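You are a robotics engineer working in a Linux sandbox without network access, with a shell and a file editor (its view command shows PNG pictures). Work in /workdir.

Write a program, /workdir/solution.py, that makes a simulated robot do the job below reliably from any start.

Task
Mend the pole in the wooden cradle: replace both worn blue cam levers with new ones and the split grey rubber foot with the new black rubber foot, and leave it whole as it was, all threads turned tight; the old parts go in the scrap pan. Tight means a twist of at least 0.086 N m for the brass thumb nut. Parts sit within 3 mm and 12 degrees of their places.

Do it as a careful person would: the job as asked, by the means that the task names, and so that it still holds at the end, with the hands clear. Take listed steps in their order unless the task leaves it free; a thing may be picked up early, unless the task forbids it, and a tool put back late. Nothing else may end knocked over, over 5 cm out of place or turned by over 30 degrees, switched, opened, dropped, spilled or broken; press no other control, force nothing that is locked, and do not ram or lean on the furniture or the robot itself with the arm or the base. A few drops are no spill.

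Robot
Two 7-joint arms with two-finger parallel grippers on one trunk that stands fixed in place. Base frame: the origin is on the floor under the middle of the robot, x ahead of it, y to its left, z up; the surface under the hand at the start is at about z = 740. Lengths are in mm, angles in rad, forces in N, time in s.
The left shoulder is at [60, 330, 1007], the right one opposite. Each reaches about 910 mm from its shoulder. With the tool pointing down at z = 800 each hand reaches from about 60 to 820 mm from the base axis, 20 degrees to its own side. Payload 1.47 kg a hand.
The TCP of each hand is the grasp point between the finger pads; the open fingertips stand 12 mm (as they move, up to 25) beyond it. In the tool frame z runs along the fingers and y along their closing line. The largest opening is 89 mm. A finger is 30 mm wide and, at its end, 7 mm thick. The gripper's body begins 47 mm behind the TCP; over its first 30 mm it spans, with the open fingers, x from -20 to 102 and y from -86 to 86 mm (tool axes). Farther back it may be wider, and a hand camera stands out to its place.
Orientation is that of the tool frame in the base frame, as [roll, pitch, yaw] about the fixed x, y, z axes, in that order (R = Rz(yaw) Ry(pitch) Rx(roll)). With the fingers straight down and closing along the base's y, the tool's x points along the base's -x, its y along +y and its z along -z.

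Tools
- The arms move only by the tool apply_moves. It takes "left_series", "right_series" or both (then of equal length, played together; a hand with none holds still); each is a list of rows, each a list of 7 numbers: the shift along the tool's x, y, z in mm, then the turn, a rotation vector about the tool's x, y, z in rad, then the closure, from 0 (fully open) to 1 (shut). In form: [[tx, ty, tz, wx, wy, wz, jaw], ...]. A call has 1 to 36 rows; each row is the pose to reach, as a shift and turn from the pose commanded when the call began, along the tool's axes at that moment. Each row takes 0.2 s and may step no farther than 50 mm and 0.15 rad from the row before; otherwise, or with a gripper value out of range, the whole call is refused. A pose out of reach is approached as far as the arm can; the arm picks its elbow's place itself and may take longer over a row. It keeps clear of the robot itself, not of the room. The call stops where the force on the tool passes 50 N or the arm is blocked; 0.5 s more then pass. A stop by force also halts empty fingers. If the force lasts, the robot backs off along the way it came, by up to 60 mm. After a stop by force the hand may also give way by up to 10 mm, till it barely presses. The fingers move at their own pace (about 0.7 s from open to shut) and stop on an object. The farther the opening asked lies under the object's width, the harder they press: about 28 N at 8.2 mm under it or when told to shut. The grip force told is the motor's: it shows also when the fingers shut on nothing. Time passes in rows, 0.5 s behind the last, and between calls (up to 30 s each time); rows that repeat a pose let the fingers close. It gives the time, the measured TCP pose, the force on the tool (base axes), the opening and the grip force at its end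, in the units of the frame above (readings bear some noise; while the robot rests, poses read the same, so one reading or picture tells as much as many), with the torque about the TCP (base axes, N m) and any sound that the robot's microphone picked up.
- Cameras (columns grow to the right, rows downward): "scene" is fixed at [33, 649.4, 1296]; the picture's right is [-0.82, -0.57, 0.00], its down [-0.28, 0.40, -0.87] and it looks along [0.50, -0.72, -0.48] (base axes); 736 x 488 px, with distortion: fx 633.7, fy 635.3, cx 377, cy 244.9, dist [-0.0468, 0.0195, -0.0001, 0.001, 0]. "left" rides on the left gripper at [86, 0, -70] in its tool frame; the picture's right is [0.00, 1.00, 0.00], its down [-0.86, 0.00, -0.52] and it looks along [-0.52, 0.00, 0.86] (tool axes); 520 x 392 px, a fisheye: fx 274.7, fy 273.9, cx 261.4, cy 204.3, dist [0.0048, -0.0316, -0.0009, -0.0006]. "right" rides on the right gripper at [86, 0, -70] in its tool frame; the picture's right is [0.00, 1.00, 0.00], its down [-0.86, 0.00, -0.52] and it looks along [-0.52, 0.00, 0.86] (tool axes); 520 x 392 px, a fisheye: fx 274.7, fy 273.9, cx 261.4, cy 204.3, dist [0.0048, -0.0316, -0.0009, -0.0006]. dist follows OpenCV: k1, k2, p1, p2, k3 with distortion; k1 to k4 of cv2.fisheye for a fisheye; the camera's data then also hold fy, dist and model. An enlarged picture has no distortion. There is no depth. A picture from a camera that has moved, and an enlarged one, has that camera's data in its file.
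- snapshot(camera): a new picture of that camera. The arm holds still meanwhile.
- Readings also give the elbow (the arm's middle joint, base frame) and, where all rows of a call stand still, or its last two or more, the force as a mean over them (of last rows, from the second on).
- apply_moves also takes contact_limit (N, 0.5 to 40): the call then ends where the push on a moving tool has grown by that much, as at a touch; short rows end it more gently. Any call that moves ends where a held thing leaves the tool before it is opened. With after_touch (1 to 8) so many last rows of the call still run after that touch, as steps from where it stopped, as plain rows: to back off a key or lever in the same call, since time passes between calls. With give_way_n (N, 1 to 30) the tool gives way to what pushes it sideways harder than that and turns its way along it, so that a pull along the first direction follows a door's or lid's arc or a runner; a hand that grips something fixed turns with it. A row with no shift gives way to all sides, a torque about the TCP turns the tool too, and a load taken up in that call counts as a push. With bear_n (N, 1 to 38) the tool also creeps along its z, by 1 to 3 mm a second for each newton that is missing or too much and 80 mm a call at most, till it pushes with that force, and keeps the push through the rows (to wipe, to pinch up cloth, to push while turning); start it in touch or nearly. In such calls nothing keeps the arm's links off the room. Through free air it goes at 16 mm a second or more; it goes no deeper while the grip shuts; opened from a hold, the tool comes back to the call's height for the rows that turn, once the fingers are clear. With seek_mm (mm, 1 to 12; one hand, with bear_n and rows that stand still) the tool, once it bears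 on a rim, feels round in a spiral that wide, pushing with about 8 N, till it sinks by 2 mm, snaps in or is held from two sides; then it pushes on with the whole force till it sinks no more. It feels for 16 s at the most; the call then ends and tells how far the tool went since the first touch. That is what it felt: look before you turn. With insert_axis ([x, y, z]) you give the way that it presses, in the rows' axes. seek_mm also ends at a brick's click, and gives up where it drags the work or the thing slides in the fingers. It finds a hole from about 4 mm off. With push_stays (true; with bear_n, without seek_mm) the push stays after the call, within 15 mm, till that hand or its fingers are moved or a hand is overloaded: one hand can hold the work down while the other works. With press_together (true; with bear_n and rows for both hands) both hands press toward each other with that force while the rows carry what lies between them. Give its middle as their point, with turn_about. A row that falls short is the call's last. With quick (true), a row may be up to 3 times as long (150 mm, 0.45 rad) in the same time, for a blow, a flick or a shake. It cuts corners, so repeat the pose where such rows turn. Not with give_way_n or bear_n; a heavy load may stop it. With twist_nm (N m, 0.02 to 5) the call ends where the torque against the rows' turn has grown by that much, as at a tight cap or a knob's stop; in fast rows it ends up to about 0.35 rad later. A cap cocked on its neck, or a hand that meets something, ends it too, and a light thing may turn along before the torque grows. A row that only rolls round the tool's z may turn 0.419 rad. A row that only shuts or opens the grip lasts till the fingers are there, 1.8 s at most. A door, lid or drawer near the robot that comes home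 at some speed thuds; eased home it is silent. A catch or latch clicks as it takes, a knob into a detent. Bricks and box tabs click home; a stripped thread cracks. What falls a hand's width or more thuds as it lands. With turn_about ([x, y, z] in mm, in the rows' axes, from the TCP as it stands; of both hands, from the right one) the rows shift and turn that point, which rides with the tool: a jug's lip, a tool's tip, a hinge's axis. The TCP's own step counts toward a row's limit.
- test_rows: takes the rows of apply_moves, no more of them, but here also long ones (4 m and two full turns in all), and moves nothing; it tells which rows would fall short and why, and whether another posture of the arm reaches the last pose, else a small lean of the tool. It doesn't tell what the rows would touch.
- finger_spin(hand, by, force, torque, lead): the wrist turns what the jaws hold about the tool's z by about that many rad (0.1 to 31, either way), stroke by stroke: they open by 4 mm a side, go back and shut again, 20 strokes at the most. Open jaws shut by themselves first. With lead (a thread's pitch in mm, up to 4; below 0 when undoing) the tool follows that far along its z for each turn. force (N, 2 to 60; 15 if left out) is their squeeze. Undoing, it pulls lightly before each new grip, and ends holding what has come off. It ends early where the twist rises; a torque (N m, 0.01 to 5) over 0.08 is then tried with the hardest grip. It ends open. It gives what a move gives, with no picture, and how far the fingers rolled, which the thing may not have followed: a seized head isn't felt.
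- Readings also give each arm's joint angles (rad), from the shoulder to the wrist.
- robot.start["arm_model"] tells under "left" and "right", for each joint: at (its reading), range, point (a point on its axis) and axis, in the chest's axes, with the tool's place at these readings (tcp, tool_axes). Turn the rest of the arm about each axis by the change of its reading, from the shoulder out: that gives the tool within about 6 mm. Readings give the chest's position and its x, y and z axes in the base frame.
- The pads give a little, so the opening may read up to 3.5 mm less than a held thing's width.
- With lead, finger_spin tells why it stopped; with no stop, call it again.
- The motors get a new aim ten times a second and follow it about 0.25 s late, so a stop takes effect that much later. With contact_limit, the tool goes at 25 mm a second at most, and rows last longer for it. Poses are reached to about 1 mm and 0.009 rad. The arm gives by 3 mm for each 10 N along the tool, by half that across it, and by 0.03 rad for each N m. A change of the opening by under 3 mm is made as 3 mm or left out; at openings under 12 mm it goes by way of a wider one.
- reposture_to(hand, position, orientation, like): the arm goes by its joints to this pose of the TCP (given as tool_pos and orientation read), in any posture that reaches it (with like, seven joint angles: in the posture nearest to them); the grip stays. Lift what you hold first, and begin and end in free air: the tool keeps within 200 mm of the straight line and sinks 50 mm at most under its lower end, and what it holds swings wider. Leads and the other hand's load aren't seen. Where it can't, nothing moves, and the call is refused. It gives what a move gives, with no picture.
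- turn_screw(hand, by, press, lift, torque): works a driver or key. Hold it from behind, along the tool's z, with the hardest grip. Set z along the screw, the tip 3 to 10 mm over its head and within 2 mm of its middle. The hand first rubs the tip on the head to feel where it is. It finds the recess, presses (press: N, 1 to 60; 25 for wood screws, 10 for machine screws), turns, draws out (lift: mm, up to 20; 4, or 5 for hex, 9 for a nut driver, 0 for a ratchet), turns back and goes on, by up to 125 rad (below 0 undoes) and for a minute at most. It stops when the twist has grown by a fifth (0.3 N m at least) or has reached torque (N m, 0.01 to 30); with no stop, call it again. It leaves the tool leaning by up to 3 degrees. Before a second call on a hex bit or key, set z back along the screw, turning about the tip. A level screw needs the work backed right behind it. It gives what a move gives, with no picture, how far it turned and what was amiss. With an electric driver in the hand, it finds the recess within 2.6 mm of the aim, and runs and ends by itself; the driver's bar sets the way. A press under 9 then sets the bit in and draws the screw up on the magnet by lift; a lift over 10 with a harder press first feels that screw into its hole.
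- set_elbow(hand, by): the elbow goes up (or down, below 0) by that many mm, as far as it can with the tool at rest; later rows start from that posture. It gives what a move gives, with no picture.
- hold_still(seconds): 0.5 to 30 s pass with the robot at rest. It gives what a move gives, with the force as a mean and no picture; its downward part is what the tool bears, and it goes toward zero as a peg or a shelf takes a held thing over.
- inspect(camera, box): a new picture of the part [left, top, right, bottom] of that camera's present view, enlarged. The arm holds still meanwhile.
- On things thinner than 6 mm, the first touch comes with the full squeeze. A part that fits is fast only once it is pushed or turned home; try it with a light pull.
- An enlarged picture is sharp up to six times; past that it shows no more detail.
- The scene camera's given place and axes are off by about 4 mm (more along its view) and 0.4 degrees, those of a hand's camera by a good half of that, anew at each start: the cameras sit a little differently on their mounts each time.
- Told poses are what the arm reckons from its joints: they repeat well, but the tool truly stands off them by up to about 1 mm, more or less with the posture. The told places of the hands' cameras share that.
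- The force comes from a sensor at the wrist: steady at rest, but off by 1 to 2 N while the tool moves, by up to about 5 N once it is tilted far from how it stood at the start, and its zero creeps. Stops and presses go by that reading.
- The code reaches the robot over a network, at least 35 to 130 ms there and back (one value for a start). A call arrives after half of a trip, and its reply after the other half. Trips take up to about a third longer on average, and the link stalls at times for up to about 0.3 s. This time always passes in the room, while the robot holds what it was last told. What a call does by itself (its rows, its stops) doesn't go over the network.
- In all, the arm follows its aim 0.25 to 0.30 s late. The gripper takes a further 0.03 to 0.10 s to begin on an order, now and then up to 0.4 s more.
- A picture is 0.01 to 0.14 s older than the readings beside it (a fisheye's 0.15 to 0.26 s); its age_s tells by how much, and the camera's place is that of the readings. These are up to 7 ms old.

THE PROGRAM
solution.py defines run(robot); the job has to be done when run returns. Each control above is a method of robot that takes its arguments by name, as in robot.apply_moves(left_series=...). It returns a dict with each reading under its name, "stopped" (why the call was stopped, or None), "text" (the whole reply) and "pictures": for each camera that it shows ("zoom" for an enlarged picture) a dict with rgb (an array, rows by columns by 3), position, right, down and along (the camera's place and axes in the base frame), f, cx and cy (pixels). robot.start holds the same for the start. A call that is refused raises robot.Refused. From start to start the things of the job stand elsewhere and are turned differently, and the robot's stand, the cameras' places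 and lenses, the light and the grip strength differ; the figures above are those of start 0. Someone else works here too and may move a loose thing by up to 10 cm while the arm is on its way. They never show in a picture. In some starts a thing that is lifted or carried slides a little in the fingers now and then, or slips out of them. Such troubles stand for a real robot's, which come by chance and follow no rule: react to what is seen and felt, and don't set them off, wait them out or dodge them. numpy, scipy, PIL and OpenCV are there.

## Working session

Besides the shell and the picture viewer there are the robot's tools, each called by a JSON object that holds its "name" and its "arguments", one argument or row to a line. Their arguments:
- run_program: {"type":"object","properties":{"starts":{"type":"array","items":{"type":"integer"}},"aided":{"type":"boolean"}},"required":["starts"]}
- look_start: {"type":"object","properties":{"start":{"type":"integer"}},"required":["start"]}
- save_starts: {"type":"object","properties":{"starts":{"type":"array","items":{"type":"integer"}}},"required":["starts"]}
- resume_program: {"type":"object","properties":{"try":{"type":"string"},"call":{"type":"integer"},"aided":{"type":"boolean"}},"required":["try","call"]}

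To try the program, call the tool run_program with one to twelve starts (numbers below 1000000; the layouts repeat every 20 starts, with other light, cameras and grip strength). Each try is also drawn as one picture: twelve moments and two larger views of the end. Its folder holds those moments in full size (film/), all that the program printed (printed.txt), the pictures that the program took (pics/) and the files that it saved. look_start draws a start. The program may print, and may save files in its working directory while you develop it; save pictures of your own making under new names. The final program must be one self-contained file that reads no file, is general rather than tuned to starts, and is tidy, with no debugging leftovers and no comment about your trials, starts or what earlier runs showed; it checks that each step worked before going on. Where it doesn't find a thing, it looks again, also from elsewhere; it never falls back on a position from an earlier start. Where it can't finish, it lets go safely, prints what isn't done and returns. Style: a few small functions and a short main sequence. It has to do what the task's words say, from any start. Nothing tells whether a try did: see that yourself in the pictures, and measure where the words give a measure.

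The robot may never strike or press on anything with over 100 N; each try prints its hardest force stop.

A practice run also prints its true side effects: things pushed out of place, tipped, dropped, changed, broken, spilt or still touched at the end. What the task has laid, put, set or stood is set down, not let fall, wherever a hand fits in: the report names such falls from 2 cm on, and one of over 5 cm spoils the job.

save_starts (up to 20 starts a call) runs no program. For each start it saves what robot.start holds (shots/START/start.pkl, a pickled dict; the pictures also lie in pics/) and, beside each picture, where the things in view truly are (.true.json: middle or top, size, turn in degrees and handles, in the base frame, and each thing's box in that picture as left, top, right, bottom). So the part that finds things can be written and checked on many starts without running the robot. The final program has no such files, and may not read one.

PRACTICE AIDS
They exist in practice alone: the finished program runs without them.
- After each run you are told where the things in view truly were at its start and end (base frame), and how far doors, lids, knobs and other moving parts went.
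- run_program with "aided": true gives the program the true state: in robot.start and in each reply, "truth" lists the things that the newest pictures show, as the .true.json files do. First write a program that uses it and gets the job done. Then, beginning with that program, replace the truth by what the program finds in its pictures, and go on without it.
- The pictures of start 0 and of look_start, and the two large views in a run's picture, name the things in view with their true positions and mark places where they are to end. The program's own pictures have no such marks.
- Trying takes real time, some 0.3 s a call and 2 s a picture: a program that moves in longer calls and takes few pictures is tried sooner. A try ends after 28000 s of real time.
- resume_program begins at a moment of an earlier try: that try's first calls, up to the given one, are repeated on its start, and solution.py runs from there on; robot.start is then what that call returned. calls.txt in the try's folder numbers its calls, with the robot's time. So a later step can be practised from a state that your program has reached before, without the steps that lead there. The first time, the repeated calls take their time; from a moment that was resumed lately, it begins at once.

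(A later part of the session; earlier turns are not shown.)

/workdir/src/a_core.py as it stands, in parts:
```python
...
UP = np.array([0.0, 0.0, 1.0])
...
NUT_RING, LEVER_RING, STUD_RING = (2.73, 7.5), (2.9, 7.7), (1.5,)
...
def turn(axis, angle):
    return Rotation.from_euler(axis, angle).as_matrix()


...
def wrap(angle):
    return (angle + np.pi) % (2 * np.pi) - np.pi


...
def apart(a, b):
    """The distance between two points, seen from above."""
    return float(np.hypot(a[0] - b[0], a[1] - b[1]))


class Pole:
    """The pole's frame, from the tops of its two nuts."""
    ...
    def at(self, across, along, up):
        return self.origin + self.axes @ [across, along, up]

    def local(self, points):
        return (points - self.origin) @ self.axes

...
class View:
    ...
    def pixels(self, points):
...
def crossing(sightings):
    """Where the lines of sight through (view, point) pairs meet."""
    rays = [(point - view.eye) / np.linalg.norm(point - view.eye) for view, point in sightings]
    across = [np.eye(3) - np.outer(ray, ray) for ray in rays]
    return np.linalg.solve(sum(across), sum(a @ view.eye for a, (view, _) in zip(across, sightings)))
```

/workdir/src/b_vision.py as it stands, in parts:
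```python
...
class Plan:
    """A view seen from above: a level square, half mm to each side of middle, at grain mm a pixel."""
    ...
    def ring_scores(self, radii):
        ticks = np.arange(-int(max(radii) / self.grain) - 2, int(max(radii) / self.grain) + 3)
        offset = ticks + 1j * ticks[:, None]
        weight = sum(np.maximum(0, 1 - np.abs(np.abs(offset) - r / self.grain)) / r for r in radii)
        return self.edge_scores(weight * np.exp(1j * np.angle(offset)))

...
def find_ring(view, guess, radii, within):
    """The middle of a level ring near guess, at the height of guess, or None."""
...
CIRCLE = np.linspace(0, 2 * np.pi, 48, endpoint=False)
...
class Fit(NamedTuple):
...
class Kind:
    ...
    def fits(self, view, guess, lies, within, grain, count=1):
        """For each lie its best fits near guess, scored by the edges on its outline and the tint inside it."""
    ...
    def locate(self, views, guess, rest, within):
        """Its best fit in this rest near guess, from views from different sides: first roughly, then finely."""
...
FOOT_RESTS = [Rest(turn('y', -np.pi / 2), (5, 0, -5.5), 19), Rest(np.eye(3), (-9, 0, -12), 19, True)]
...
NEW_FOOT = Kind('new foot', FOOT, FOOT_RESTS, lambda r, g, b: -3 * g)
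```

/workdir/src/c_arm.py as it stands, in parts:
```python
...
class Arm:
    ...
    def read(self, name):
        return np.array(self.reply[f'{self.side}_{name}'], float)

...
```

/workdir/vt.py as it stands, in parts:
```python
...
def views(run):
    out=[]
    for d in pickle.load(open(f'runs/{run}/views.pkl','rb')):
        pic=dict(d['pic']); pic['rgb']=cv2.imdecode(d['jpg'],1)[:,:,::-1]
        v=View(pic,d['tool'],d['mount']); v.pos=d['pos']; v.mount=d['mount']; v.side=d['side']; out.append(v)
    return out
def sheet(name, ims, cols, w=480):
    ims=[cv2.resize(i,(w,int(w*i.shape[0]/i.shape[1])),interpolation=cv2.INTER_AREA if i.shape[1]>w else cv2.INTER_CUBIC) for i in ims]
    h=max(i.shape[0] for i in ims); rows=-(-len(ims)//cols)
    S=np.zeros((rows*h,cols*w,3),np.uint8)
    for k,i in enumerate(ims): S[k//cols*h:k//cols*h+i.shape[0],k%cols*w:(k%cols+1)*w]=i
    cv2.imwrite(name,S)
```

```bash
cd /workdir && awk '$1>1025 && $1<1070 || $1>1068 && $1<1200' runs/024_start53/log.txt | grep -vE " (ring|meeting) " | sed 's/ J .*//' | awk '!/~/ || $1>1135' | cut -c1-130 | head -50
```

```text
1028.8 v111 measured 2.73 [-0.7 1.4 0.9]
1036.9 v111 tighten False 2.30 [0.0]
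1046.5 v111 tighten False 2.30 [0.0]
1056.1 v111 tighten False 2.30 [0.0]
1067.9 v111 tighten True 0.43 [0.0 0.8 0.8 1.3 1.2 1.4 1.4]
1075.1 v114 measured 2.73 [-0.6 1.5 -0.0]
1083.1 v117 measured 1.50 [-0.2 76.3 -1.7]
1090.1 v120 examine nut [0.0 0.0] [-70.0 100.0 -48.0]
1090.1 v120 seen nut 0.00 rest 0 [-70.0 100.0 -48.0] yaw 1.57
1093.2 v121 wide nut 0.76 [-85.8 59.3 -48.0]
1101.2 v124 examine nut [7.3 5.4] [-85.8 59.3 -48.0]
1101.2 v124 hole [-0.0 -0.2 -1.0]
1101.2 v124 seen nut 0.83 rest 0 [-86.7 60.0 -50.9] yaw 1.57
1101.2 v124 choice 0 [0.0 0.0 0.0 0.0 0.0 0.0 0.0 0.0 0.0] True True True
1112.0 v124 picked nut [0.1 0.6 0.4] [15.2] 15.50
1118.9 v125 in hand [-0.0 0.6 17.7] [0.1 -1.0 0.1] [0.1 -0.2 0.0]
1135.8   ~l [485.2 121.8 831.1] e [-0.3 -0.0 0.5] y 2.80 F [0.1 0.2 -0.2] op 15.2 2  
1136.8   ~l [485.3 121.8 829.9] e [-0.2 -0.0 0.1] y 2.80 F [0.0 0.2 -0.4] op 15.2 2  
1136.8 v125 over stud miss [-0.1 0.1 8.7] depth 8.68 [-0.3 0.0 0.0]
1138.0   ~l [485.3 121.8 829.9] e [-0.2 -0.0 0.1] y 2.80 F [0.1 0.4 -0.3] op 25.6 2  
1139.8   ~l [485.2 121.5 830.1] e [-0.3 -0.3 0.3] y 4.00 F [0.2 0.4 -0.4] op 25.6 6  
1141.8   ~l [485.5 121.9 830.6] e [0.0 0.1 0.8] y 2.20 F [0.0 0.2 -0.5] op 25.6 7  
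1143.9   ~l [485.2 121.7 830.0] e [-0.3 -0.1 0.2] y 0.40 F [-0.1 0.4 -0.2] op 25.6 7  
1143.9 v128 measured 2.73 [-0.5 77.1 -1.1]
1146.0   ~l [484.8 123.1 826.6] e [-0.4 0.3 -0.1] y 2.80 F [0.0 0.5 -0.3] op 25.6 7  
1147.4   ~l [484.8 122.9 826.6] e [-0.4 0.1 -0.1] y 2.80 F [0.0 -0.3 -0.5] op 15.2 2  
1152.6   ~l [486.0 122.3 827.0] e [0.8 -0.5 0.3] y 0.50 F [3.1 -0.5 -0.4] op 15.2 23  
1152.6 v128 tighten False 2.30 [0.0]
1153.8   ~l [485.2 123.1 827.2] e [-0.0 0.3 0.5] y 0.50 F [0.0 0.6 -0.4] op 25.6 2  
1155.8   ~l [485.2 123.2 826.7] e [-0.0 0.4 -0.0] y 2.80 F [0.2 0.4 -0.2] op 25.6 7  
1157.0   ~l [485.1 122.7 826.9] e [-0.1 -0.1 0.2] y 2.80 F [-0.1 0.1 -0.1] op 15.2 2  
1162.1   ~l [486.5 122.6 827.3] e [1.3 -0.2 0.6] y 0.50 F [3.0 -1.1 -0.2] op 15.2 23  
1162.1 v128 tighten False 2.30 [0.0]
1163.3   ~l [485.2 122.5 826.6] e [-0.0 -0.3 -0.1] y 0.50 F [0.2 0.3 -0.4] op 25.6 2  
1165.3   ~l [485.5 122.9 827.0] e [0.3 0.1 0.3] y 2.80 F [0.2 0.4 -0.4] op 25.6 7  
1166.5   ~l [485.5 122.6 827.1] e [0.3 -0.2 0.4] y 2.80 F [-0.1 -0.3 -0.4] op 15.2 2  
1171.7   ~l [486.1 122.6 827.4] e [0.9 -0.2 0.7] y 0.50 F [3.8 -0.4 -0.3] op 15.2 23  
1171.7 v128 tighten False 2.30 [0.0]
1172.9   ~l [485.2 123.0 826.6] e [-0.0 0.2 -0.1] y 0.50 F [0.3 0.4 -0.1] op 25.6 2  
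1174.9   ~l [485.2 123.4 827.0] e [-0.0 0.6 0.3] y 2.80 F [-0.2 0.5 -0.5] op 25.6 7  
1176.3   ~l [485.1 122.9 827.1] e [-0.1 0.1 0.4] y 2.80 F [0.1 0.1 -0.2] op 15.2 2  
1181.5   ~l [486.5 122.3 827.3] e [1.3 -0.5 0.6] y 0.50 F [2.7 -0.2 0.5] op 15.2 23  
1181.5 v128 tighten False 2.30 [0.0]
1182.6   ~l [485.4 122.5 827.1] e [0.2 -0.3 0.4] y 0.50 F [0.2 0.2 -0.4] op 25.6 2  
1184.6   ~l [485.2 122.6 826.7] e [-0.0 -0.2 -0.0] y 2.80 F [0.5 0.1 -0.3] op 25.6 7  
1185.8   ~l [485.2 122.4 826.6] e [-0.0 -0.4 -0.1] y 2.80 F [0.1 0.4 -0.3] op 15.2 2  
1191.0   ~l [486.1 122.4 827.4] e [0.9 -0.4 0.7] y 0.50 F [2.8 0.0 -0.8] op 15.2 23  
1191.0 v128 tighten False 2.30 [0.0]
1192.2   ~l [485.2 123.1 827.3] e [-0.0 0.3 0.6] y 0.50 F [0.1 0.4 -0.6] op 25.6 2  
1194.3   ~l [484.8 122.5 826.6] e [-0.4 -0.3 -0.1] y 2.80 F [0.1 0.2 -0.3] op 25.6 7  
```

```bash
cd /workdir && awk '$1>1500 && $1<1632' runs/024_start79/log.txt | grep -vE " (ring|meeting) " | sed 's/ J .*//' | awk '/strain|eased|seen|picked|foot|stopped/' | cut -c1-150; cat > tmp/v1.py <<'E'
exec(open('vt.py').read())
a=views('024_start79'); b=views('024_start53')
sheet('tmp/s1.png',[v.picture['rgb'][:,:,::-1] for v in (a[141],a[142],a[143],a[144],a[145],a[147],a[148],b[127])],4,390)
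E
python3 tmp/v1.py
```

```text
1503.3 v143 examine new foot [6.6 2.7] [-17.9 -58.9 -48.0]
1503.3 v143 seen new foot 0.66 rest 0 [-20.5 -61.0 -53.5] yaw 2.10
1514.0   ~r [460.4 82.5 779.6] e [-0.3 -0.1 3.5] y -2.62 F [-0.9 0.8 0.7] op 33.7 9 stopped in row 8 (right hand): the force on the tool changed by as
1515.9 v143 picked new foot [-0.4 -0.0 4.8] [17.2] 19
1539.3   ~r [506.6 -12.3 810.7] e [0.2 -19.7 0.1] y -1.57 F [-0.7 0.5 0.1] op 22.4 17 stopped in row 10 (right hand): the force on the tool changed by
1540.3 v143 strain [-0.6 -4.8 1.4] [-0.6 0.1 -0.4] 0.00 False
1541.3 v143 strain [-1.2 -8.6 1.7] [-0.5 0.7 -0.4] 0.10 False
1543.3 v143 strain [-2.5 -12.3 3.1] [0.6 7.6 -0.6] 0.20 False
1544.3 v143 strain [-2.8 -16.3 3.2] [0.7 8.3 -0.4] 0.30 False
1546.3 v143 strain [-0.8 -18.9 2.0] [0.9 14.7 -0.4] 0.60 False
1547.2 v143 strain [-2.7 -23.4 4.8] [1.1 14.9 -0.6] 1.10 False
1548.2 v143 strain [0.1 -8.5 3.7] [-1.2 10.9 0.6] 14.90 False
1549.2 v143 strain [0.2 -12.0 2.9] [-0.7 10.9 -0.3] 14.90 False
1550.2 v143 strain [0.6 -14.5 2.4] [-0.7 12.9 -0.3] 16.40 False
1551.2 v143 strain [0.6 -17.4 1.9] [-1.1 14.8 -0.2] 17.00 False
1552.2 v143 strain [-2.7 -22.5 3.8] [-0.7 15.1 -0.2] 17.20 False
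1554.2 v143 strain [-0.8 -25.0 1.4] [-0.6 21.8 -0.4] 17.30 False
1555.2 v143 strain [-1.7 -29.0 3.2] [-0.6 21.8 -0.5] 17.50 False
1557.2 v143 strain [-1.6 -31.3 1.6] [0.7 27.1 -0.4] 18.00 False
1558.2 v143 strain [-1.6 -32.0 1.7] [0.6 27.0 -0.7] 21.20 False
1559.2 v143 strain [-2.4 -34.5 1.1] [0.7 27.2 -0.6] 22.20 False
1560.3 v143 strain [-0.6 -33.6 -0.9] [0.2 26.9 -0.7] 25.30 False
1562.3 v143 strain [-1.6 -36.7 0.6] [-1.3 30.0 0.1] 26.30 False
1564.0   ~r [499.0 46.1 822.7] e [-1.1 1.4 0.2] y -1.57 F [-0.9 1.0 0.5] op 0.0 2 stopped in row 2 (right hand): the held thing left the tool; the com
1564.0 v143 EVENT right [499.0 46.1 822.7] None stopped in row 2 (right hand): the held thing left the tool; the commanded pose is now the measured on
1564.0 v143 EVENT SLIPPED new foot [13.4 -99.9 12.5]
1578.3 v146 examine new foot [6.6] [22.0 -129.0 -24.0]
1578.3 v146 seen new foot 0.66 rest 0 [22.4 -137.3 -27.4] yaw -3.08
1605.4 v146 picked new foot [-0.1 0.4 -0.0] [22.4] 19
1606.3 v146 strain [-0.7 -3.1 1.2] [-0.1 1.8 0.1] 1.00 False
1607.3 v146 strain [-0.3 -5.5 1.7] [-0.2 3.9 0.1] 2.20 False
1608.4 v146 strain [-1.0 -8.3 1.1] [-0.3 5.2 0.2] 3.00 False
1609.3 v146 strain [-2.6 -12.4 3.0] [0.0 5.3 0.2] 3.00 False
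1611.3 v146 strain [-1.5 -15.1 1.8] [-1.3 11.2 0.3] 3.20 False
1612.3 v146 strain [-2.3 -19.3 2.0] [-0.7 11.5 0.3] 3.30 False
1614.3 v146 strain [-2.9 -23.4 3.5] [-0.5 18.3 0.3] 3.50 False
1615.3 v146 strain [-1.3 -25.7 2.4] [-0.8 18.5 0.3] 3.80 False
1617.3 v146 strain [-1.5 -28.4 0.9] [-0.2 25.7 0.3] 4.60 False
1618.3 v146 strain [-2.9 -32.7 2.4] [-0.1 25.6 0.1] 4.90 False
1619.3 v146 strain [-1.1 -34.2 0.7] [-0.3 25.5 0.3] 6.30 False
1620.3 v146 strain [0.3 -34.2 0.2] [-0.3 25.7 0.1] 8.90 False
1622.3 v146 strain [0.3 -34.7 0.6] [0.4 30.0 0.0] 11.20 False
1623.3 v146 strain [0.4 -36.6 -0.1] [0.6 30.0 0.0] 12.60 False
1624.3 v146 strain [1.0 -17.9 0.1] [-0.4 19.2 0.7] 30.10 False
1631.2 v146 eased [1.8 -2.3 -0.3] [0.8 1.2 -1.9]
1631.2 v146 foot [0.1 22.1 2.9] False
```

View /workdir/tmp/s1.png

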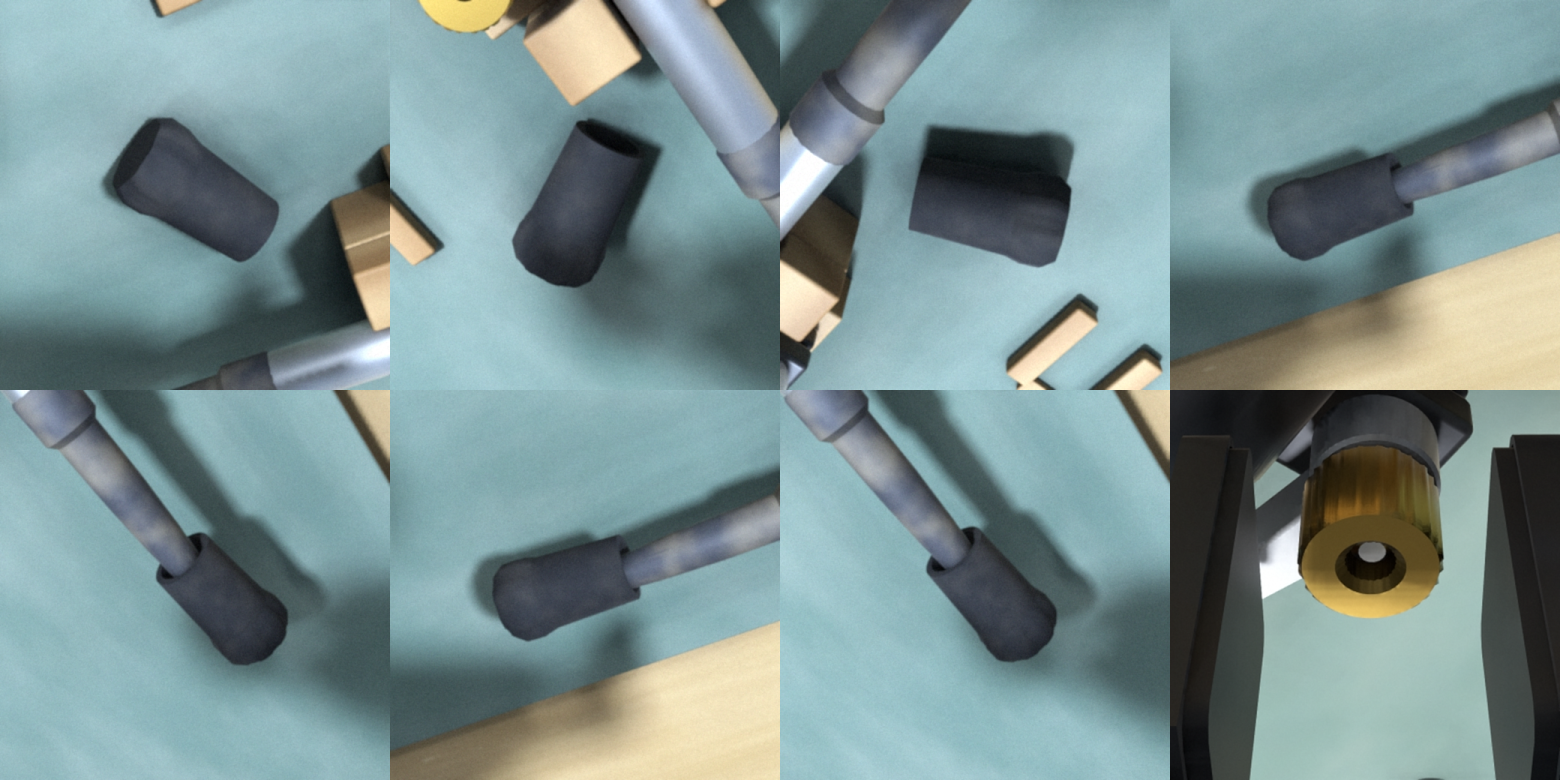

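```bash
cd /workdir && cat > tmp/v1.py <<'E'
exec(open('vt.py').read())
import re,glob
def log(*a): pass
ims=[]
for f in sorted(glob.glob('runs/02[34]_*/log.txt')):
    run=f.split('/')[1]; V=None; L=open(f).read()
    m=re.findall(r'mount .*\] \[(\S+) (\S+) (\S+) (\S+) (\S+) (\S+)\] rms',L)
    t=np.array(m[3],float); pole=Pole(np.array([t[:3],t[3:]]))
    for g in re.finditer(r' v(\d+) seen nut (\S+) rest (\d) \[(\S+) (\S+) (\S+)\]',L):
        if float(g[2])<0.45 or g[3]!='0': continue
        V=V or views(run); i=int(g[1]); top=pole.at(*map(float,g.groups()[3:]))+6*UP
        prof=[]
        for v in V[i-2:i+1]:
            ring=find_ring(v,top,NUT_RING,4)
            if ring is None: continue
            plan=Plan(v,ring,10,0.15)
            prof.append([plan.ring_scores((r,))[plan.distance<0.5].max() for r in (2.73,3.2,3.5,3.8,4.1)])
        print(run,i,g[2],np.round(np.mean(prof,0),2),len(prof))
        ims.append(np.clip(np.exp(plan.level)-12,0,255).astype(np.uint8)[:,:,::-1].copy()); cv2.putText(ims[-1],f'{run[-2:]} {i}',(2,12),0,0.45,(0,0,255),1)
sheet('tmp/s1.png',ims,12,130)
E
python3 tmp/v1.py
```

```text
023_start48 25 0.79 [0.99 0.61 0.29 0.04 0.  ] 3
023_start48 32 0.80 [0.99 0.62 0.29 0.04 0.01] 3
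023_start48 35 0.82 [0.99 0.61 0.3  0.05 0.02] 3
023_start48 46 0.84 [0.93 0.8  0.64 0.86 0.79] 3
023_start48 53 0.71 [0.96 0.53 0.32 0.07 0.04] 2
023_start48 63 0.78 [0.99 0.6  0.29 0.04 0.01] 3
023_start48 66 0.77 [0.99 0.6  0.29 0.05 0.01] 3
023_start63 25 0.81 [0.99 0.63 0.29 0.04 0.  ] 3
023_start63 28 0.80 [0.99 0.64 0.29 0.04 0.01] 3
023_start63 31 0.83 [0.99 0.62 0.29 0.04 0.01] 3
023_start63 53 0.86 [0.95 0.85 0.71 0.84 0.76] 3
023_start63 56 0.85 [0.96 0.87 0.73 0.84 0.76] 3
023_start63 59 0.90 [0.93 0.83 0.65 0.78 0.75] 3
023_start74 28 0.79 [0.99 0.63 0.29 0.04 0.  ] 3
023_start74 31 0.73 [0.99 0.63 0.29 0.04 0.01] 3
023_start74 38 0.73 [0.96 0.56 0.3  0.05 0.04] 2
023_start74 57 0.82 [ 0.99  0.64  0.29  0.03 -0.  ] 3
023_start74 60 0.87 [0.99 0.66 0.31 0.05 0.01] 3
023_start74 63 0.85 [0.99 0.66 0.3  0.04 0.01] 3
023_start74 67 0.86 [0.99 0.68 0.3  0.04 0.01] 3
023_start74 71 0.82 [0.99 0.65 0.29 0.04 0.  ] 3
023_start95 25 0.80 [0.99 0.68 0.3  0.05 0.01] 3
023_start95 28 0.86 [0.96 0.82 0.65 0.84 0.76] 3
023_start95 31 0.81 [0.94 0.84 0.68 0.79 0.74] 3
023_start95 34 0.81 [0.95 0.86 0.7  0.84 0.79] 3
023_start95 41 0.65 [0.9  0.8  0.59 0.93 0.84] 2
024_start46 85 0.80 [0.99 0.63 0.29 0.04 0.01] 3
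024_start46 91 0.64 [0.99 0.64 0.33 0.08 0.05] 3
024_start46 94 0.64 [0.99 0.63 0.29 0.04 0.  ] 3
024_start46 98 0.80 [0.99 0.65 0.29 0.04 0.01] 3
024_start46 114 0.80 [0.99 0.66 0.3  0.04 0.  ] 3
024_start53 104 0.83 [ 0.99  0.64  0.29  0.03 -0.  ] 3
024_start53 124 0.83 [0.93 0.83 0.67 0.86 0.81] 3
024_start61 99 0.82 [0.99 0.53 0.26 0.03 0.01] 3
024_start61 115 0.81 [0.99 0.54 0.27 0.03 0.01] 3
024_start67 99 0.78 [0.99 0.65 0.3  0.04 0.02] 3
024_start67 115 0.78 [0.99 0.62 0.29 0.04 0.01] 3
024_start79 92 0.66 [0.99 0.6  0.28 0.04 0.03] 3
024_start79 95 0.68 [0.99 0.57 0.27 0.03 0.01] 3
024_start79 99 0.80 [0.99 0.58 0.28 0.03 0.01] 3
024_start79 115 0.81 [0.99 0.57 0.28 0.04 0.01] 3
024_start88 88 0.77 [0.99 0.56 0.28 0.04 0.01] 3
024_start88 94 0.82 [0.99 0.6  0.29 0.04 0.01] 3
024_start88 110 0.79 [0.99 0.52 0.27 0.03 0.01] 3
```

View /workdir/tmp/s1.png

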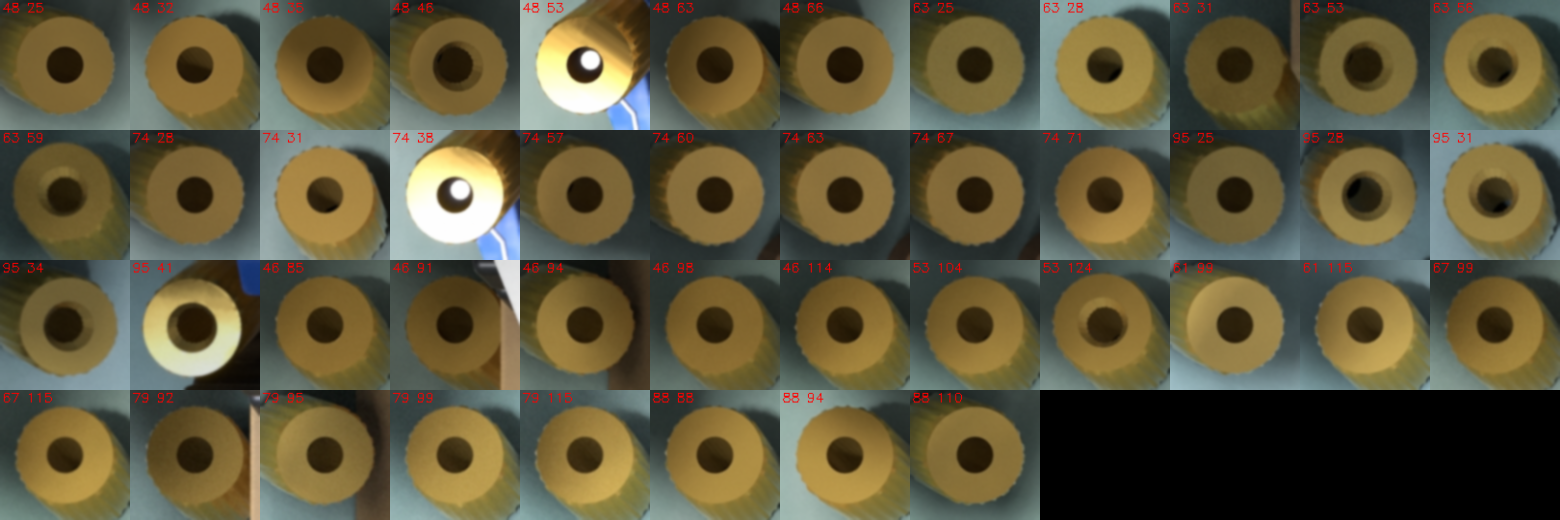

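```bash
cd /workdir && cat > tmp/v2.py <<'E'
exec(open('vt.py').read())
import re,glob
def pole_of(run,k):
    m=re.findall(r'mount .*\] \[(\S+) (\S+) (\S+) (\S+) (\S+) (\S+)\] rms',open(f'runs/{run}/log.txt').read())
    t=np.array(m[k],float); return Pole(np.array([t[:3],t[3:]]))
ims=[]
for run,i,g in (('024_start79',143,(-17.9,-58.9,-48)),('024_start88',155,(-39,-92.6,-48))):
    V=views(run)[i-2:i+1]; pole=pole_of(run,-1); guess=pole.at(*g); kind=NEW_FOOT; rest=FOOT_RESTS[0]
    fit = Fit(0.0, guess, 0.0, rest)
    for turns, reach, grain in ((CIRCLE, 20, 1.0), (CIRCLE, 6, 0.8), (np.linspace(-0.09, 0.09, 7), 3, 0.4)):
        lies = [(fit.yaw + angle, rest) for angle in turns]
        best = max(zip(*(kind.fits(view, fit.origin, lies, reach, grain) for view in V)), key=lambda fits: sum(one.score for one in fits))
        clear = [(view, one.origin) for view, one in zip(V, best) if one.score >= 0.6 * np.median([one.score for one in best])]
        origin = crossing(clear)
        print([(round(o.score,2),pole.local(o.origin).round(1).tolist()) for o in best], best[0].yaw, pole.local(origin))
        fit = best[0]._replace(origin=origin)
    for v in V:
        im=v.picture['rgb'][:,:,::-1].copy()
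        for p in kind.pieces:
            cv2.polylines(im,[cv2.convexHull(np.int32(v.pixels(fit.origin+p@(turn('z',fit.yaw)@rest.tilt).T)))],True,(0,0,255),1)
        ims.append(im)
sheet('tmp/s1.png',ims,3,400)
E
python3 tmp/v2.py
```

```text
[(0.88, [-20.9, -58.9, -48.0]), (0.82, [-21.9, -58.9, -48.0]), (0.8, [-16.9, -64.9, -48.0])] 3.665191429188092 [-20.28 -61.09 -52.89]
[(0.82, [-18.7, -59.5, -52.9]), (0.75, [-23.5, -60.3, -52.9]), (0.78, [-17.9, -63.5, -52.9])] 3.665191429188092 [-20.16 -60.88 -53.54]
[(0.72, [-19.0, -60.1, -53.5]), (0.54, [-23.0, -60.1, -53.5]), (0.69, [-18.6, -62.9, -53.5])] 3.6951914291880916 [-20.3  -60.85 -53.98]
[(0.38, [-22.0, -82.6, -48.0]), (0.22, [-27.0, -76.6, -48.0]), (0.31, [-27.0, -76.6, -48.0])] 6.152285613280011 [-25.31 -78.28 -53.69]
[(0.57, [-19.7, -79.9, -53.7]), (0.78, [-20.5, -77.5, -53.7]), (0.36, [-19.7, -76.7, -53.7])] 6.152285613280011 [-19.99 -77.88 -55.12]
[(0.46, [-17.6, -79.5, -55.1]), (0.76, [-21.2, -78.3, -55.1]), (0.26, [-18.0, -75.9, -55.1])] 6.1222856132800105 [-19.68 -78.65 -56.68]
```

View /workdir/tmp/s1.png

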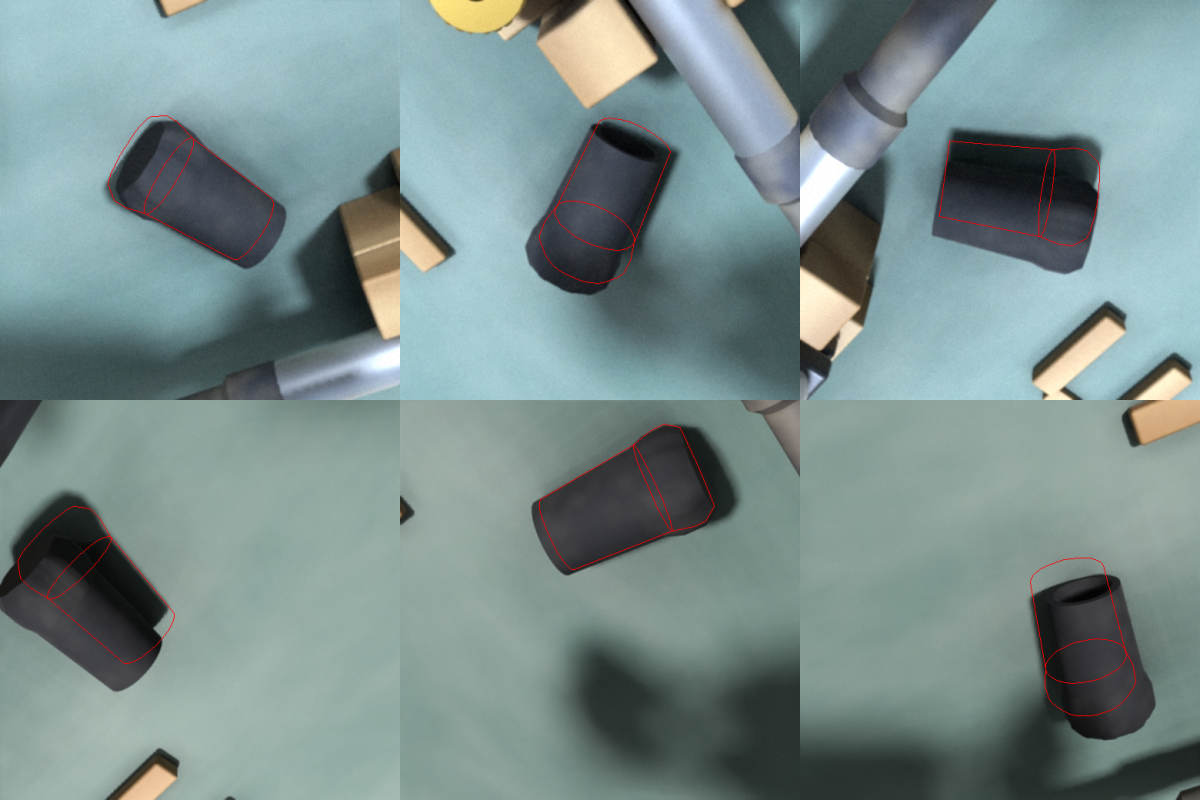

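```bash
cd /workdir && cat > tmp/v3.py <<'E'
exec(open('vt.py').read())
import re,glob
from multiprocessing import Pool
def pole_of(run,k):
    m=re.findall(r'mount .*\] \[(\S+) (\S+) (\S+) (\S+) (\S+) (\S+)\] rms',open(f'runs/{run}/log.txt').read())
    t=np.array(m[k],float); return Pole(np.array([t[:3],t[3:]]))
tints={'old':lambda r,g,b:-3*g,'a':lambda r,g,b:5*(np.minimum(r,b)-g)-g,'b':lambda r,g,b:3*(np.minimum(r,b)-g)-0.5*g,'c':lambda r,g,b:4*(np.minimum(r,b)-g)-0.3*g,'d':lambda r,g,b:2.5*(np.minimum(r,b)-g)-0.25*g}
def one(f):
    cv2.setNumThreads(1)
    run=f.split('/')[1]; L=open(f).read(); out=[]; last=None
    for g in re.finditer(r' v(\d+) examine new foot \[(\S+?)(?: \S+)?\] \[(\S+) (\S+) (\S+)\]',L):
        if not out: V=views(run); pole=pole_of(run,-1)
        i=int(g[1]); guess=pole.at(*map(float,g.groups()[2:]))
        if last is not None and apart(last,guess)<5: continue
        last=guess; row=[]
        for t in tints.values():
            NEW_FOOT.tint=t; fit=NEW_FOOT.locate(V[i-2:i+1],guess,FOOT_RESTS[0],20); row.append((fit.score,*pole.local(fit.origin),fit.yaw))
        out.append((run,i,np.array(row)))
    return out
fs=sorted(glob.glob('runs/019*/log.txt')+glob.glob('runs/02[134]_*/log.txt'))
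with Pool(8) as p: R=sum(p.map(one,fs),[])
for run,i,row in R:
    if row[:,0].max()>0.3: print(run[1:3],run[-2:],i,row[0,1:3].round(0),' '.join(f'{s:.2f}/{z:.1f}' for s,_,_,z,_ in row), 'YAW' if np.abs(wrap(row[:,4]-row[0,4])).max()>0.3 else '')
E
nproc; time python3 tmp/v3.py
```

```text
2
19 61 119 [-82. -35.] 0.74/-44.6 0.61/-44.6 0.40/-44.6 0.38/-44.6 0.28/-44.4 
19 61 122 [  18. -131.] 0.72/-24.2 0.64/-23.9 0.46/-23.9 0.46/-23.9 0.34/-23.9 
19 70 127 [-78. -41.] 0.73/-47.2 0.71/-46.1 0.54/-46.4 0.56/-46.1 0.42/-46.4 
19 70 130 [  22. -130.] 0.72/-24.2 0.61/-24.1 0.42/-24.2 0.41/-24.1 0.30/-24.1 
21 46 96 [-78. -36.] 0.74/-45.1 0.70/-44.9 0.51/-44.9 0.53/-44.9 0.39/-44.9 
21 46 103 [-22. 164.] 0.69/-47.4 0.63/-46.2 0.43/-46.4 0.45/-46.0 0.33/-46.0 
21 46 114 [-74. 126.] 0.64/-47.0 0.62/-46.2 0.43/-46.2 0.45/-46.2 0.32/-46.2 
21 46 121 [-71.  97.] 0.71/-47.2 0.60/-46.3 0.41/-46.0 0.41/-46.4 0.29/-46.0 
21 61 134 [-78. -40.] 0.73/-45.8 0.59/-45.4 0.39/-45.8 0.37/-45.4 0.27/-45.3 
21 61 137 [-39. -66.] 0.38/-46.0 0.00/-48.0 0.00/-48.0 0.00/-48.0 0.00/-48.0 
21 61 141 [-37. -63.] 0.73/-45.9 0.63/-45.9 0.43/-45.9 0.42/-45.9 0.31/-45.9 
21 61 149 [-37. -97.] 0.72/-45.1 0.64/-45.2 0.44/-45.2 0.45/-45.0 0.33/-45.2 
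21 61 152 [ -88. -110.] 0.68/-45.4 0.63/-45.3 0.00/-48.0 0.00/-48.0 0.00/-48.0 
21 72 151 [-78. -41.] 0.73/-46.9 0.70/-46.0 0.53/-46.0 0.56/-46.0 0.42/-46.0 
21 72 158 [-29. 154.] 0.72/-46.2 0.63/-46.0 0.43/-45.9 0.43/-45.8 0.31/-45.7 
21 72 182 [-32. 158.] 0.69/-46.0 0.61/-46.0 0.42/-46.0 0.42/-46.0 0.30/-46.0 
23 48 108 [-78. -35.] 0.76/-44.1 0.72/-44.0 0.54/-44.4 0.55/-44.4 0.41/-44.4 
23 48 111 [-54.  13.] 0.53/-51.7 0.43/-51.7 0.00/-48.0 0.00/-48.0 0.00/-48.0 
23 48 118 [-24. -95.] 0.75/-46.9 0.66/-46.7 0.45/-46.8 0.46/-46.1 0.33/-46.1 
23 63 102 [-78. -41.] 0.70/-47.1 0.68/-46.1 0.51/-46.1 0.53/-46.1 0.40/-46.1 
23 63 105 [-122.  101.] 0.74/-46.3 0.71/-46.2 0.52/-46.0 0.55/-45.9 0.41/-46.2 
23 63 115 [-24. 159.] 0.74/-46.5 0.65/-46.5 0.46/-46.5 0.46/-46.5 0.34/-46.5 
23 74 174 [-78. -35.] 0.74/-44.5 0.70/-44.7 0.52/-44.6 0.55/-44.6 0.40/-44.6 
23 74 181 [-53.  11.] 0.67/-45.7 0.53/-45.7 0.33/-45.7 0.32/-45.5 0.23/-45.8 
23 74 185 [-98.  40.] 0.62/-47.1 0.51/-46.3 0.32/-46.1 0.32/-46.2 0.23/-46.2 
23 74 192 [-23. 117.] 0.55/-45.3 0.49/-46.1 0.32/-45.4 0.31/-46.4 0.23/-46.4 
23 95 169 [-82. -36.] 0.78/-44.5 0.74/-44.5 0.54/-44.7 0.56/-44.5 0.42/-44.7 
23 95 172 [ -40. -102.] 0.63/-45.6 0.57/-45.7 0.39/-45.5 0.41/-45.5 0.30/-45.7 
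23 95 179 [-81. 125.] 0.80/-46.0 0.73/-45.7 0.52/-45.7 0.54/-45.4 0.39/-45.7 
24 46 132 [-78. -36.] 0.72/-45.7 0.69/-45.3 0.50/-45.3 0.52/-45.3 0.39/-45.3 
24 46 142 [-96. -74.] 0.69/-47.9 0.60/-47.0 0.42/-46.7 0.43/-46.6 0.31/-46.6 
24 46 145 [  22. -128.] 0.72/-24.6 0.66/-24.6 0.46/-24.6 0.48/-24.5 0.35/-24.5 
24 61 136 [-78. -34.] 0.73/-43.7 0.60/-43.8 0.39/-43.7 0.38/-43.9 0.27/-43.7 
24 61 146 [-32. -51.] 0.38/-45.1 0.31/-44.8 0.20/-44.8 0.00/-48.0 0.00/-48.0 YAW
24 61 150 [-85. -83.] 0.78/-45.5 0.68/-45.5 0.48/-45.5 0.48/-45.5 0.35/-45.5 
24 61 154 [ -33. -108.] 0.67/-45.3 0.60/-45.3 0.41/-45.3 0.42/-45.3 0.30/-45.3 
24 61 157 [  22. -129.] 0.71/-23.6 0.64/-23.5 0.45/-23.5 0.45/-23.7 0.33/-23.7 
24 67 136 [-78. -35.] 0.74/-45.0 0.71/-44.9 0.53/-44.9 0.55/-44.8 0.41/-44.8 
24 67 139 [  21. -129.] 0.72/-24.0 0.61/-24.0 0.41/-24.0 0.40/-24.0 0.29/-24.0 
24 79 133 [-78. -35.] 0.77/-45.0 0.66/-45.0 0.44/-44.7 0.43/-44.9 0.31/-44.9 
24 79 143 [-20. -61.] 0.65/-54.0 0.56/-53.4 0.37/-53.1 0.46/-46.4 0.34/-46.8 
24 79 146 [  23. -137.] 0.65/-27.6 0.58/-27.6 0.40/-27.6 0.40/-27.6 0.29/-27.3 
24 88 149 [-79. -35.] 0.72/-44.7 0.69/-45.0 0.52/-44.6 0.54/-44.7 0.40/-44.7 
24 88 155 [-20. -79.] 0.49/-56.7 0.41/-55.6 0.00/-48.0 0.00/-48.0 0.00/-48.0 
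24 88 159 [-19. -75.] 0.70/-45.6 0.62/-46.0 0.42/-46.0 0.43/-46.1 0.31/-46.1 
24 88 163 [-73. -86.] 0.66/-45.9 0.59/-45.8 0.40/-45.7 0.42/-45.8 0.30/-45.8 
24 88 166 [  21. -129.] 0.70/-23.7 0.64/-23.7 0.45/-23.7 0.45/-23.7 0.33/-23.7 
real	2m36.866s
user	5m3.942s
sys	0m1.772s
```

```bash
cd /workdir && sed -i "s/^tints=.*/tints={'e':lambda r,g,b:8*(np.minimum(r,b)-g)-0.6*g,'f':lambda r,g,b:7*(np.minimum(r,b)-g)-0.8*g}/; s/Pool(8)/Pool(2)/" tmp/v3.py && python3 tmp/v3.py | awk '{printf "%s | ", $0} NR%2==0 {print ""}'
```

```text
19 61 119 [-82. -35.] 0.62/-44.6 0.63/-44.5  | 19 61 122 [  18. -130.] 0.67/-23.9 0.67/-23.9  | 
19 70 127 [-79. -41.] 0.74/-46.1 0.74/-46.1  | 19 70 130 [  22. -131.] 0.64/-24.1 0.64/-24.1  | 
21 46 96 [-78. -36.] 0.74/-45.0 0.73/-45.0  | 21 46 103 [-22. 164.] 0.67/-46.0 0.66/-46.0  | 
21 46 114 [-75. 126.] 0.66/-46.1 0.65/-46.2  | 21 46 121 [-72.  98.] 0.64/-46.4 0.63/-46.4  | 
21 61 134 [-78. -40.] 0.60/-45.1 0.61/-45.1  | 21 61 141 [-37. -63.] 0.65/-45.9 0.65/-45.9  | 
21 61 149 [-37. -97.] 0.68/-45.0 0.67/-45.0  | 21 61 152 [ -88. -110.] 0.68/-45.5 0.67/-45.5  | 
21 72 151 [-79. -41.] 0.74/-45.7 0.73/-46.0  | 21 72 158 [-29. 154.] 0.65/-46.0 0.65/-46.0  | 
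21 72 182 [-32. 158.] 0.63/-46.0 0.63/-46.0  | 23 48 108 [-78. -35.] 0.75/-44.5 0.75/-44.1  | 
23 48 111 [-54.  14.] 0.43/-51.5 0.44/-51.5  | 23 48 118 [-25. -95.] 0.69/-46.1 0.68/-46.1  | 
23 63 102 [-78. -41.] 0.72/-46.0 0.71/-46.1  | 23 63 105 [-122.  101.] 0.75/-46.2 0.74/-46.2  | 
23 63 115 [-24. 159.] 0.68/-46.5 0.68/-46.5  | 23 74 174 [-78. -35.] 0.74/-44.7 0.73/-44.7  | 
23 74 181 [-53.  11.] 0.55/-46.0 0.56/-45.8  | 23 74 185 [-99.  40.] 0.53/-46.2 0.53/-46.2  | 
23 74 192 [-23. 117.] 0.52/-46.2 0.52/-46.2  | 23 95 169 [-81. -36.] 0.77/-44.2 0.76/-44.2  | 
23 95 172 [ -40. -102.] 0.62/-45.5 0.61/-45.5  | 23 95 179 [-81. 125.] 0.77/-45.7 0.76/-45.6  | 
24 46 132 [-78. -36.] 0.72/-45.3 0.72/-45.3  | 24 46 142 [-97. -74.] 0.64/-46.6 0.64/-46.9  | 
24 46 145 [  22. -128.] 0.70/-24.5 0.69/-24.5  | 24 61 136 [-78. -34.] 0.61/-43.7 0.62/-43.7  | 
24 61 150 [-85. -83.] 0.71/-45.5 0.71/-45.5  | 24 61 154 [ -33. -108.] 0.64/-45.1 0.63/-45.1  | 
24 61 157 [  22. -129.] 0.67/-23.7 0.66/-23.7  | 24 67 136 [-78. -35.] 0.75/-44.6 0.74/-44.9  | 
24 67 139 [  21. -129.] 0.63/-24.0 0.64/-24.0  | 24 79 133 [-78. -34.] 0.67/-44.5 0.68/-45.0  | 
24 79 143 [-21. -58.] 0.70/-46.7 0.70/-46.7  | 24 79 146 [  23. -137.] 0.60/-27.6 0.60/-27.6  | 
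24 88 149 [-79. -35.] 0.73/-44.4 0.72/-44.4  | 24 88 155 [-39. -93.] 0.00/-48.0 0.42/-55.6  | 
24 88 159 [-19. -75.] 0.65/-46.1 0.65/-46.1  | 24 88 163 [-73. -85.] 0.63/-45.8 0.63/-45.7  | 
24 88 166 [  21. -129.] 0.67/-23.7 0.67/-23.7  | 
```

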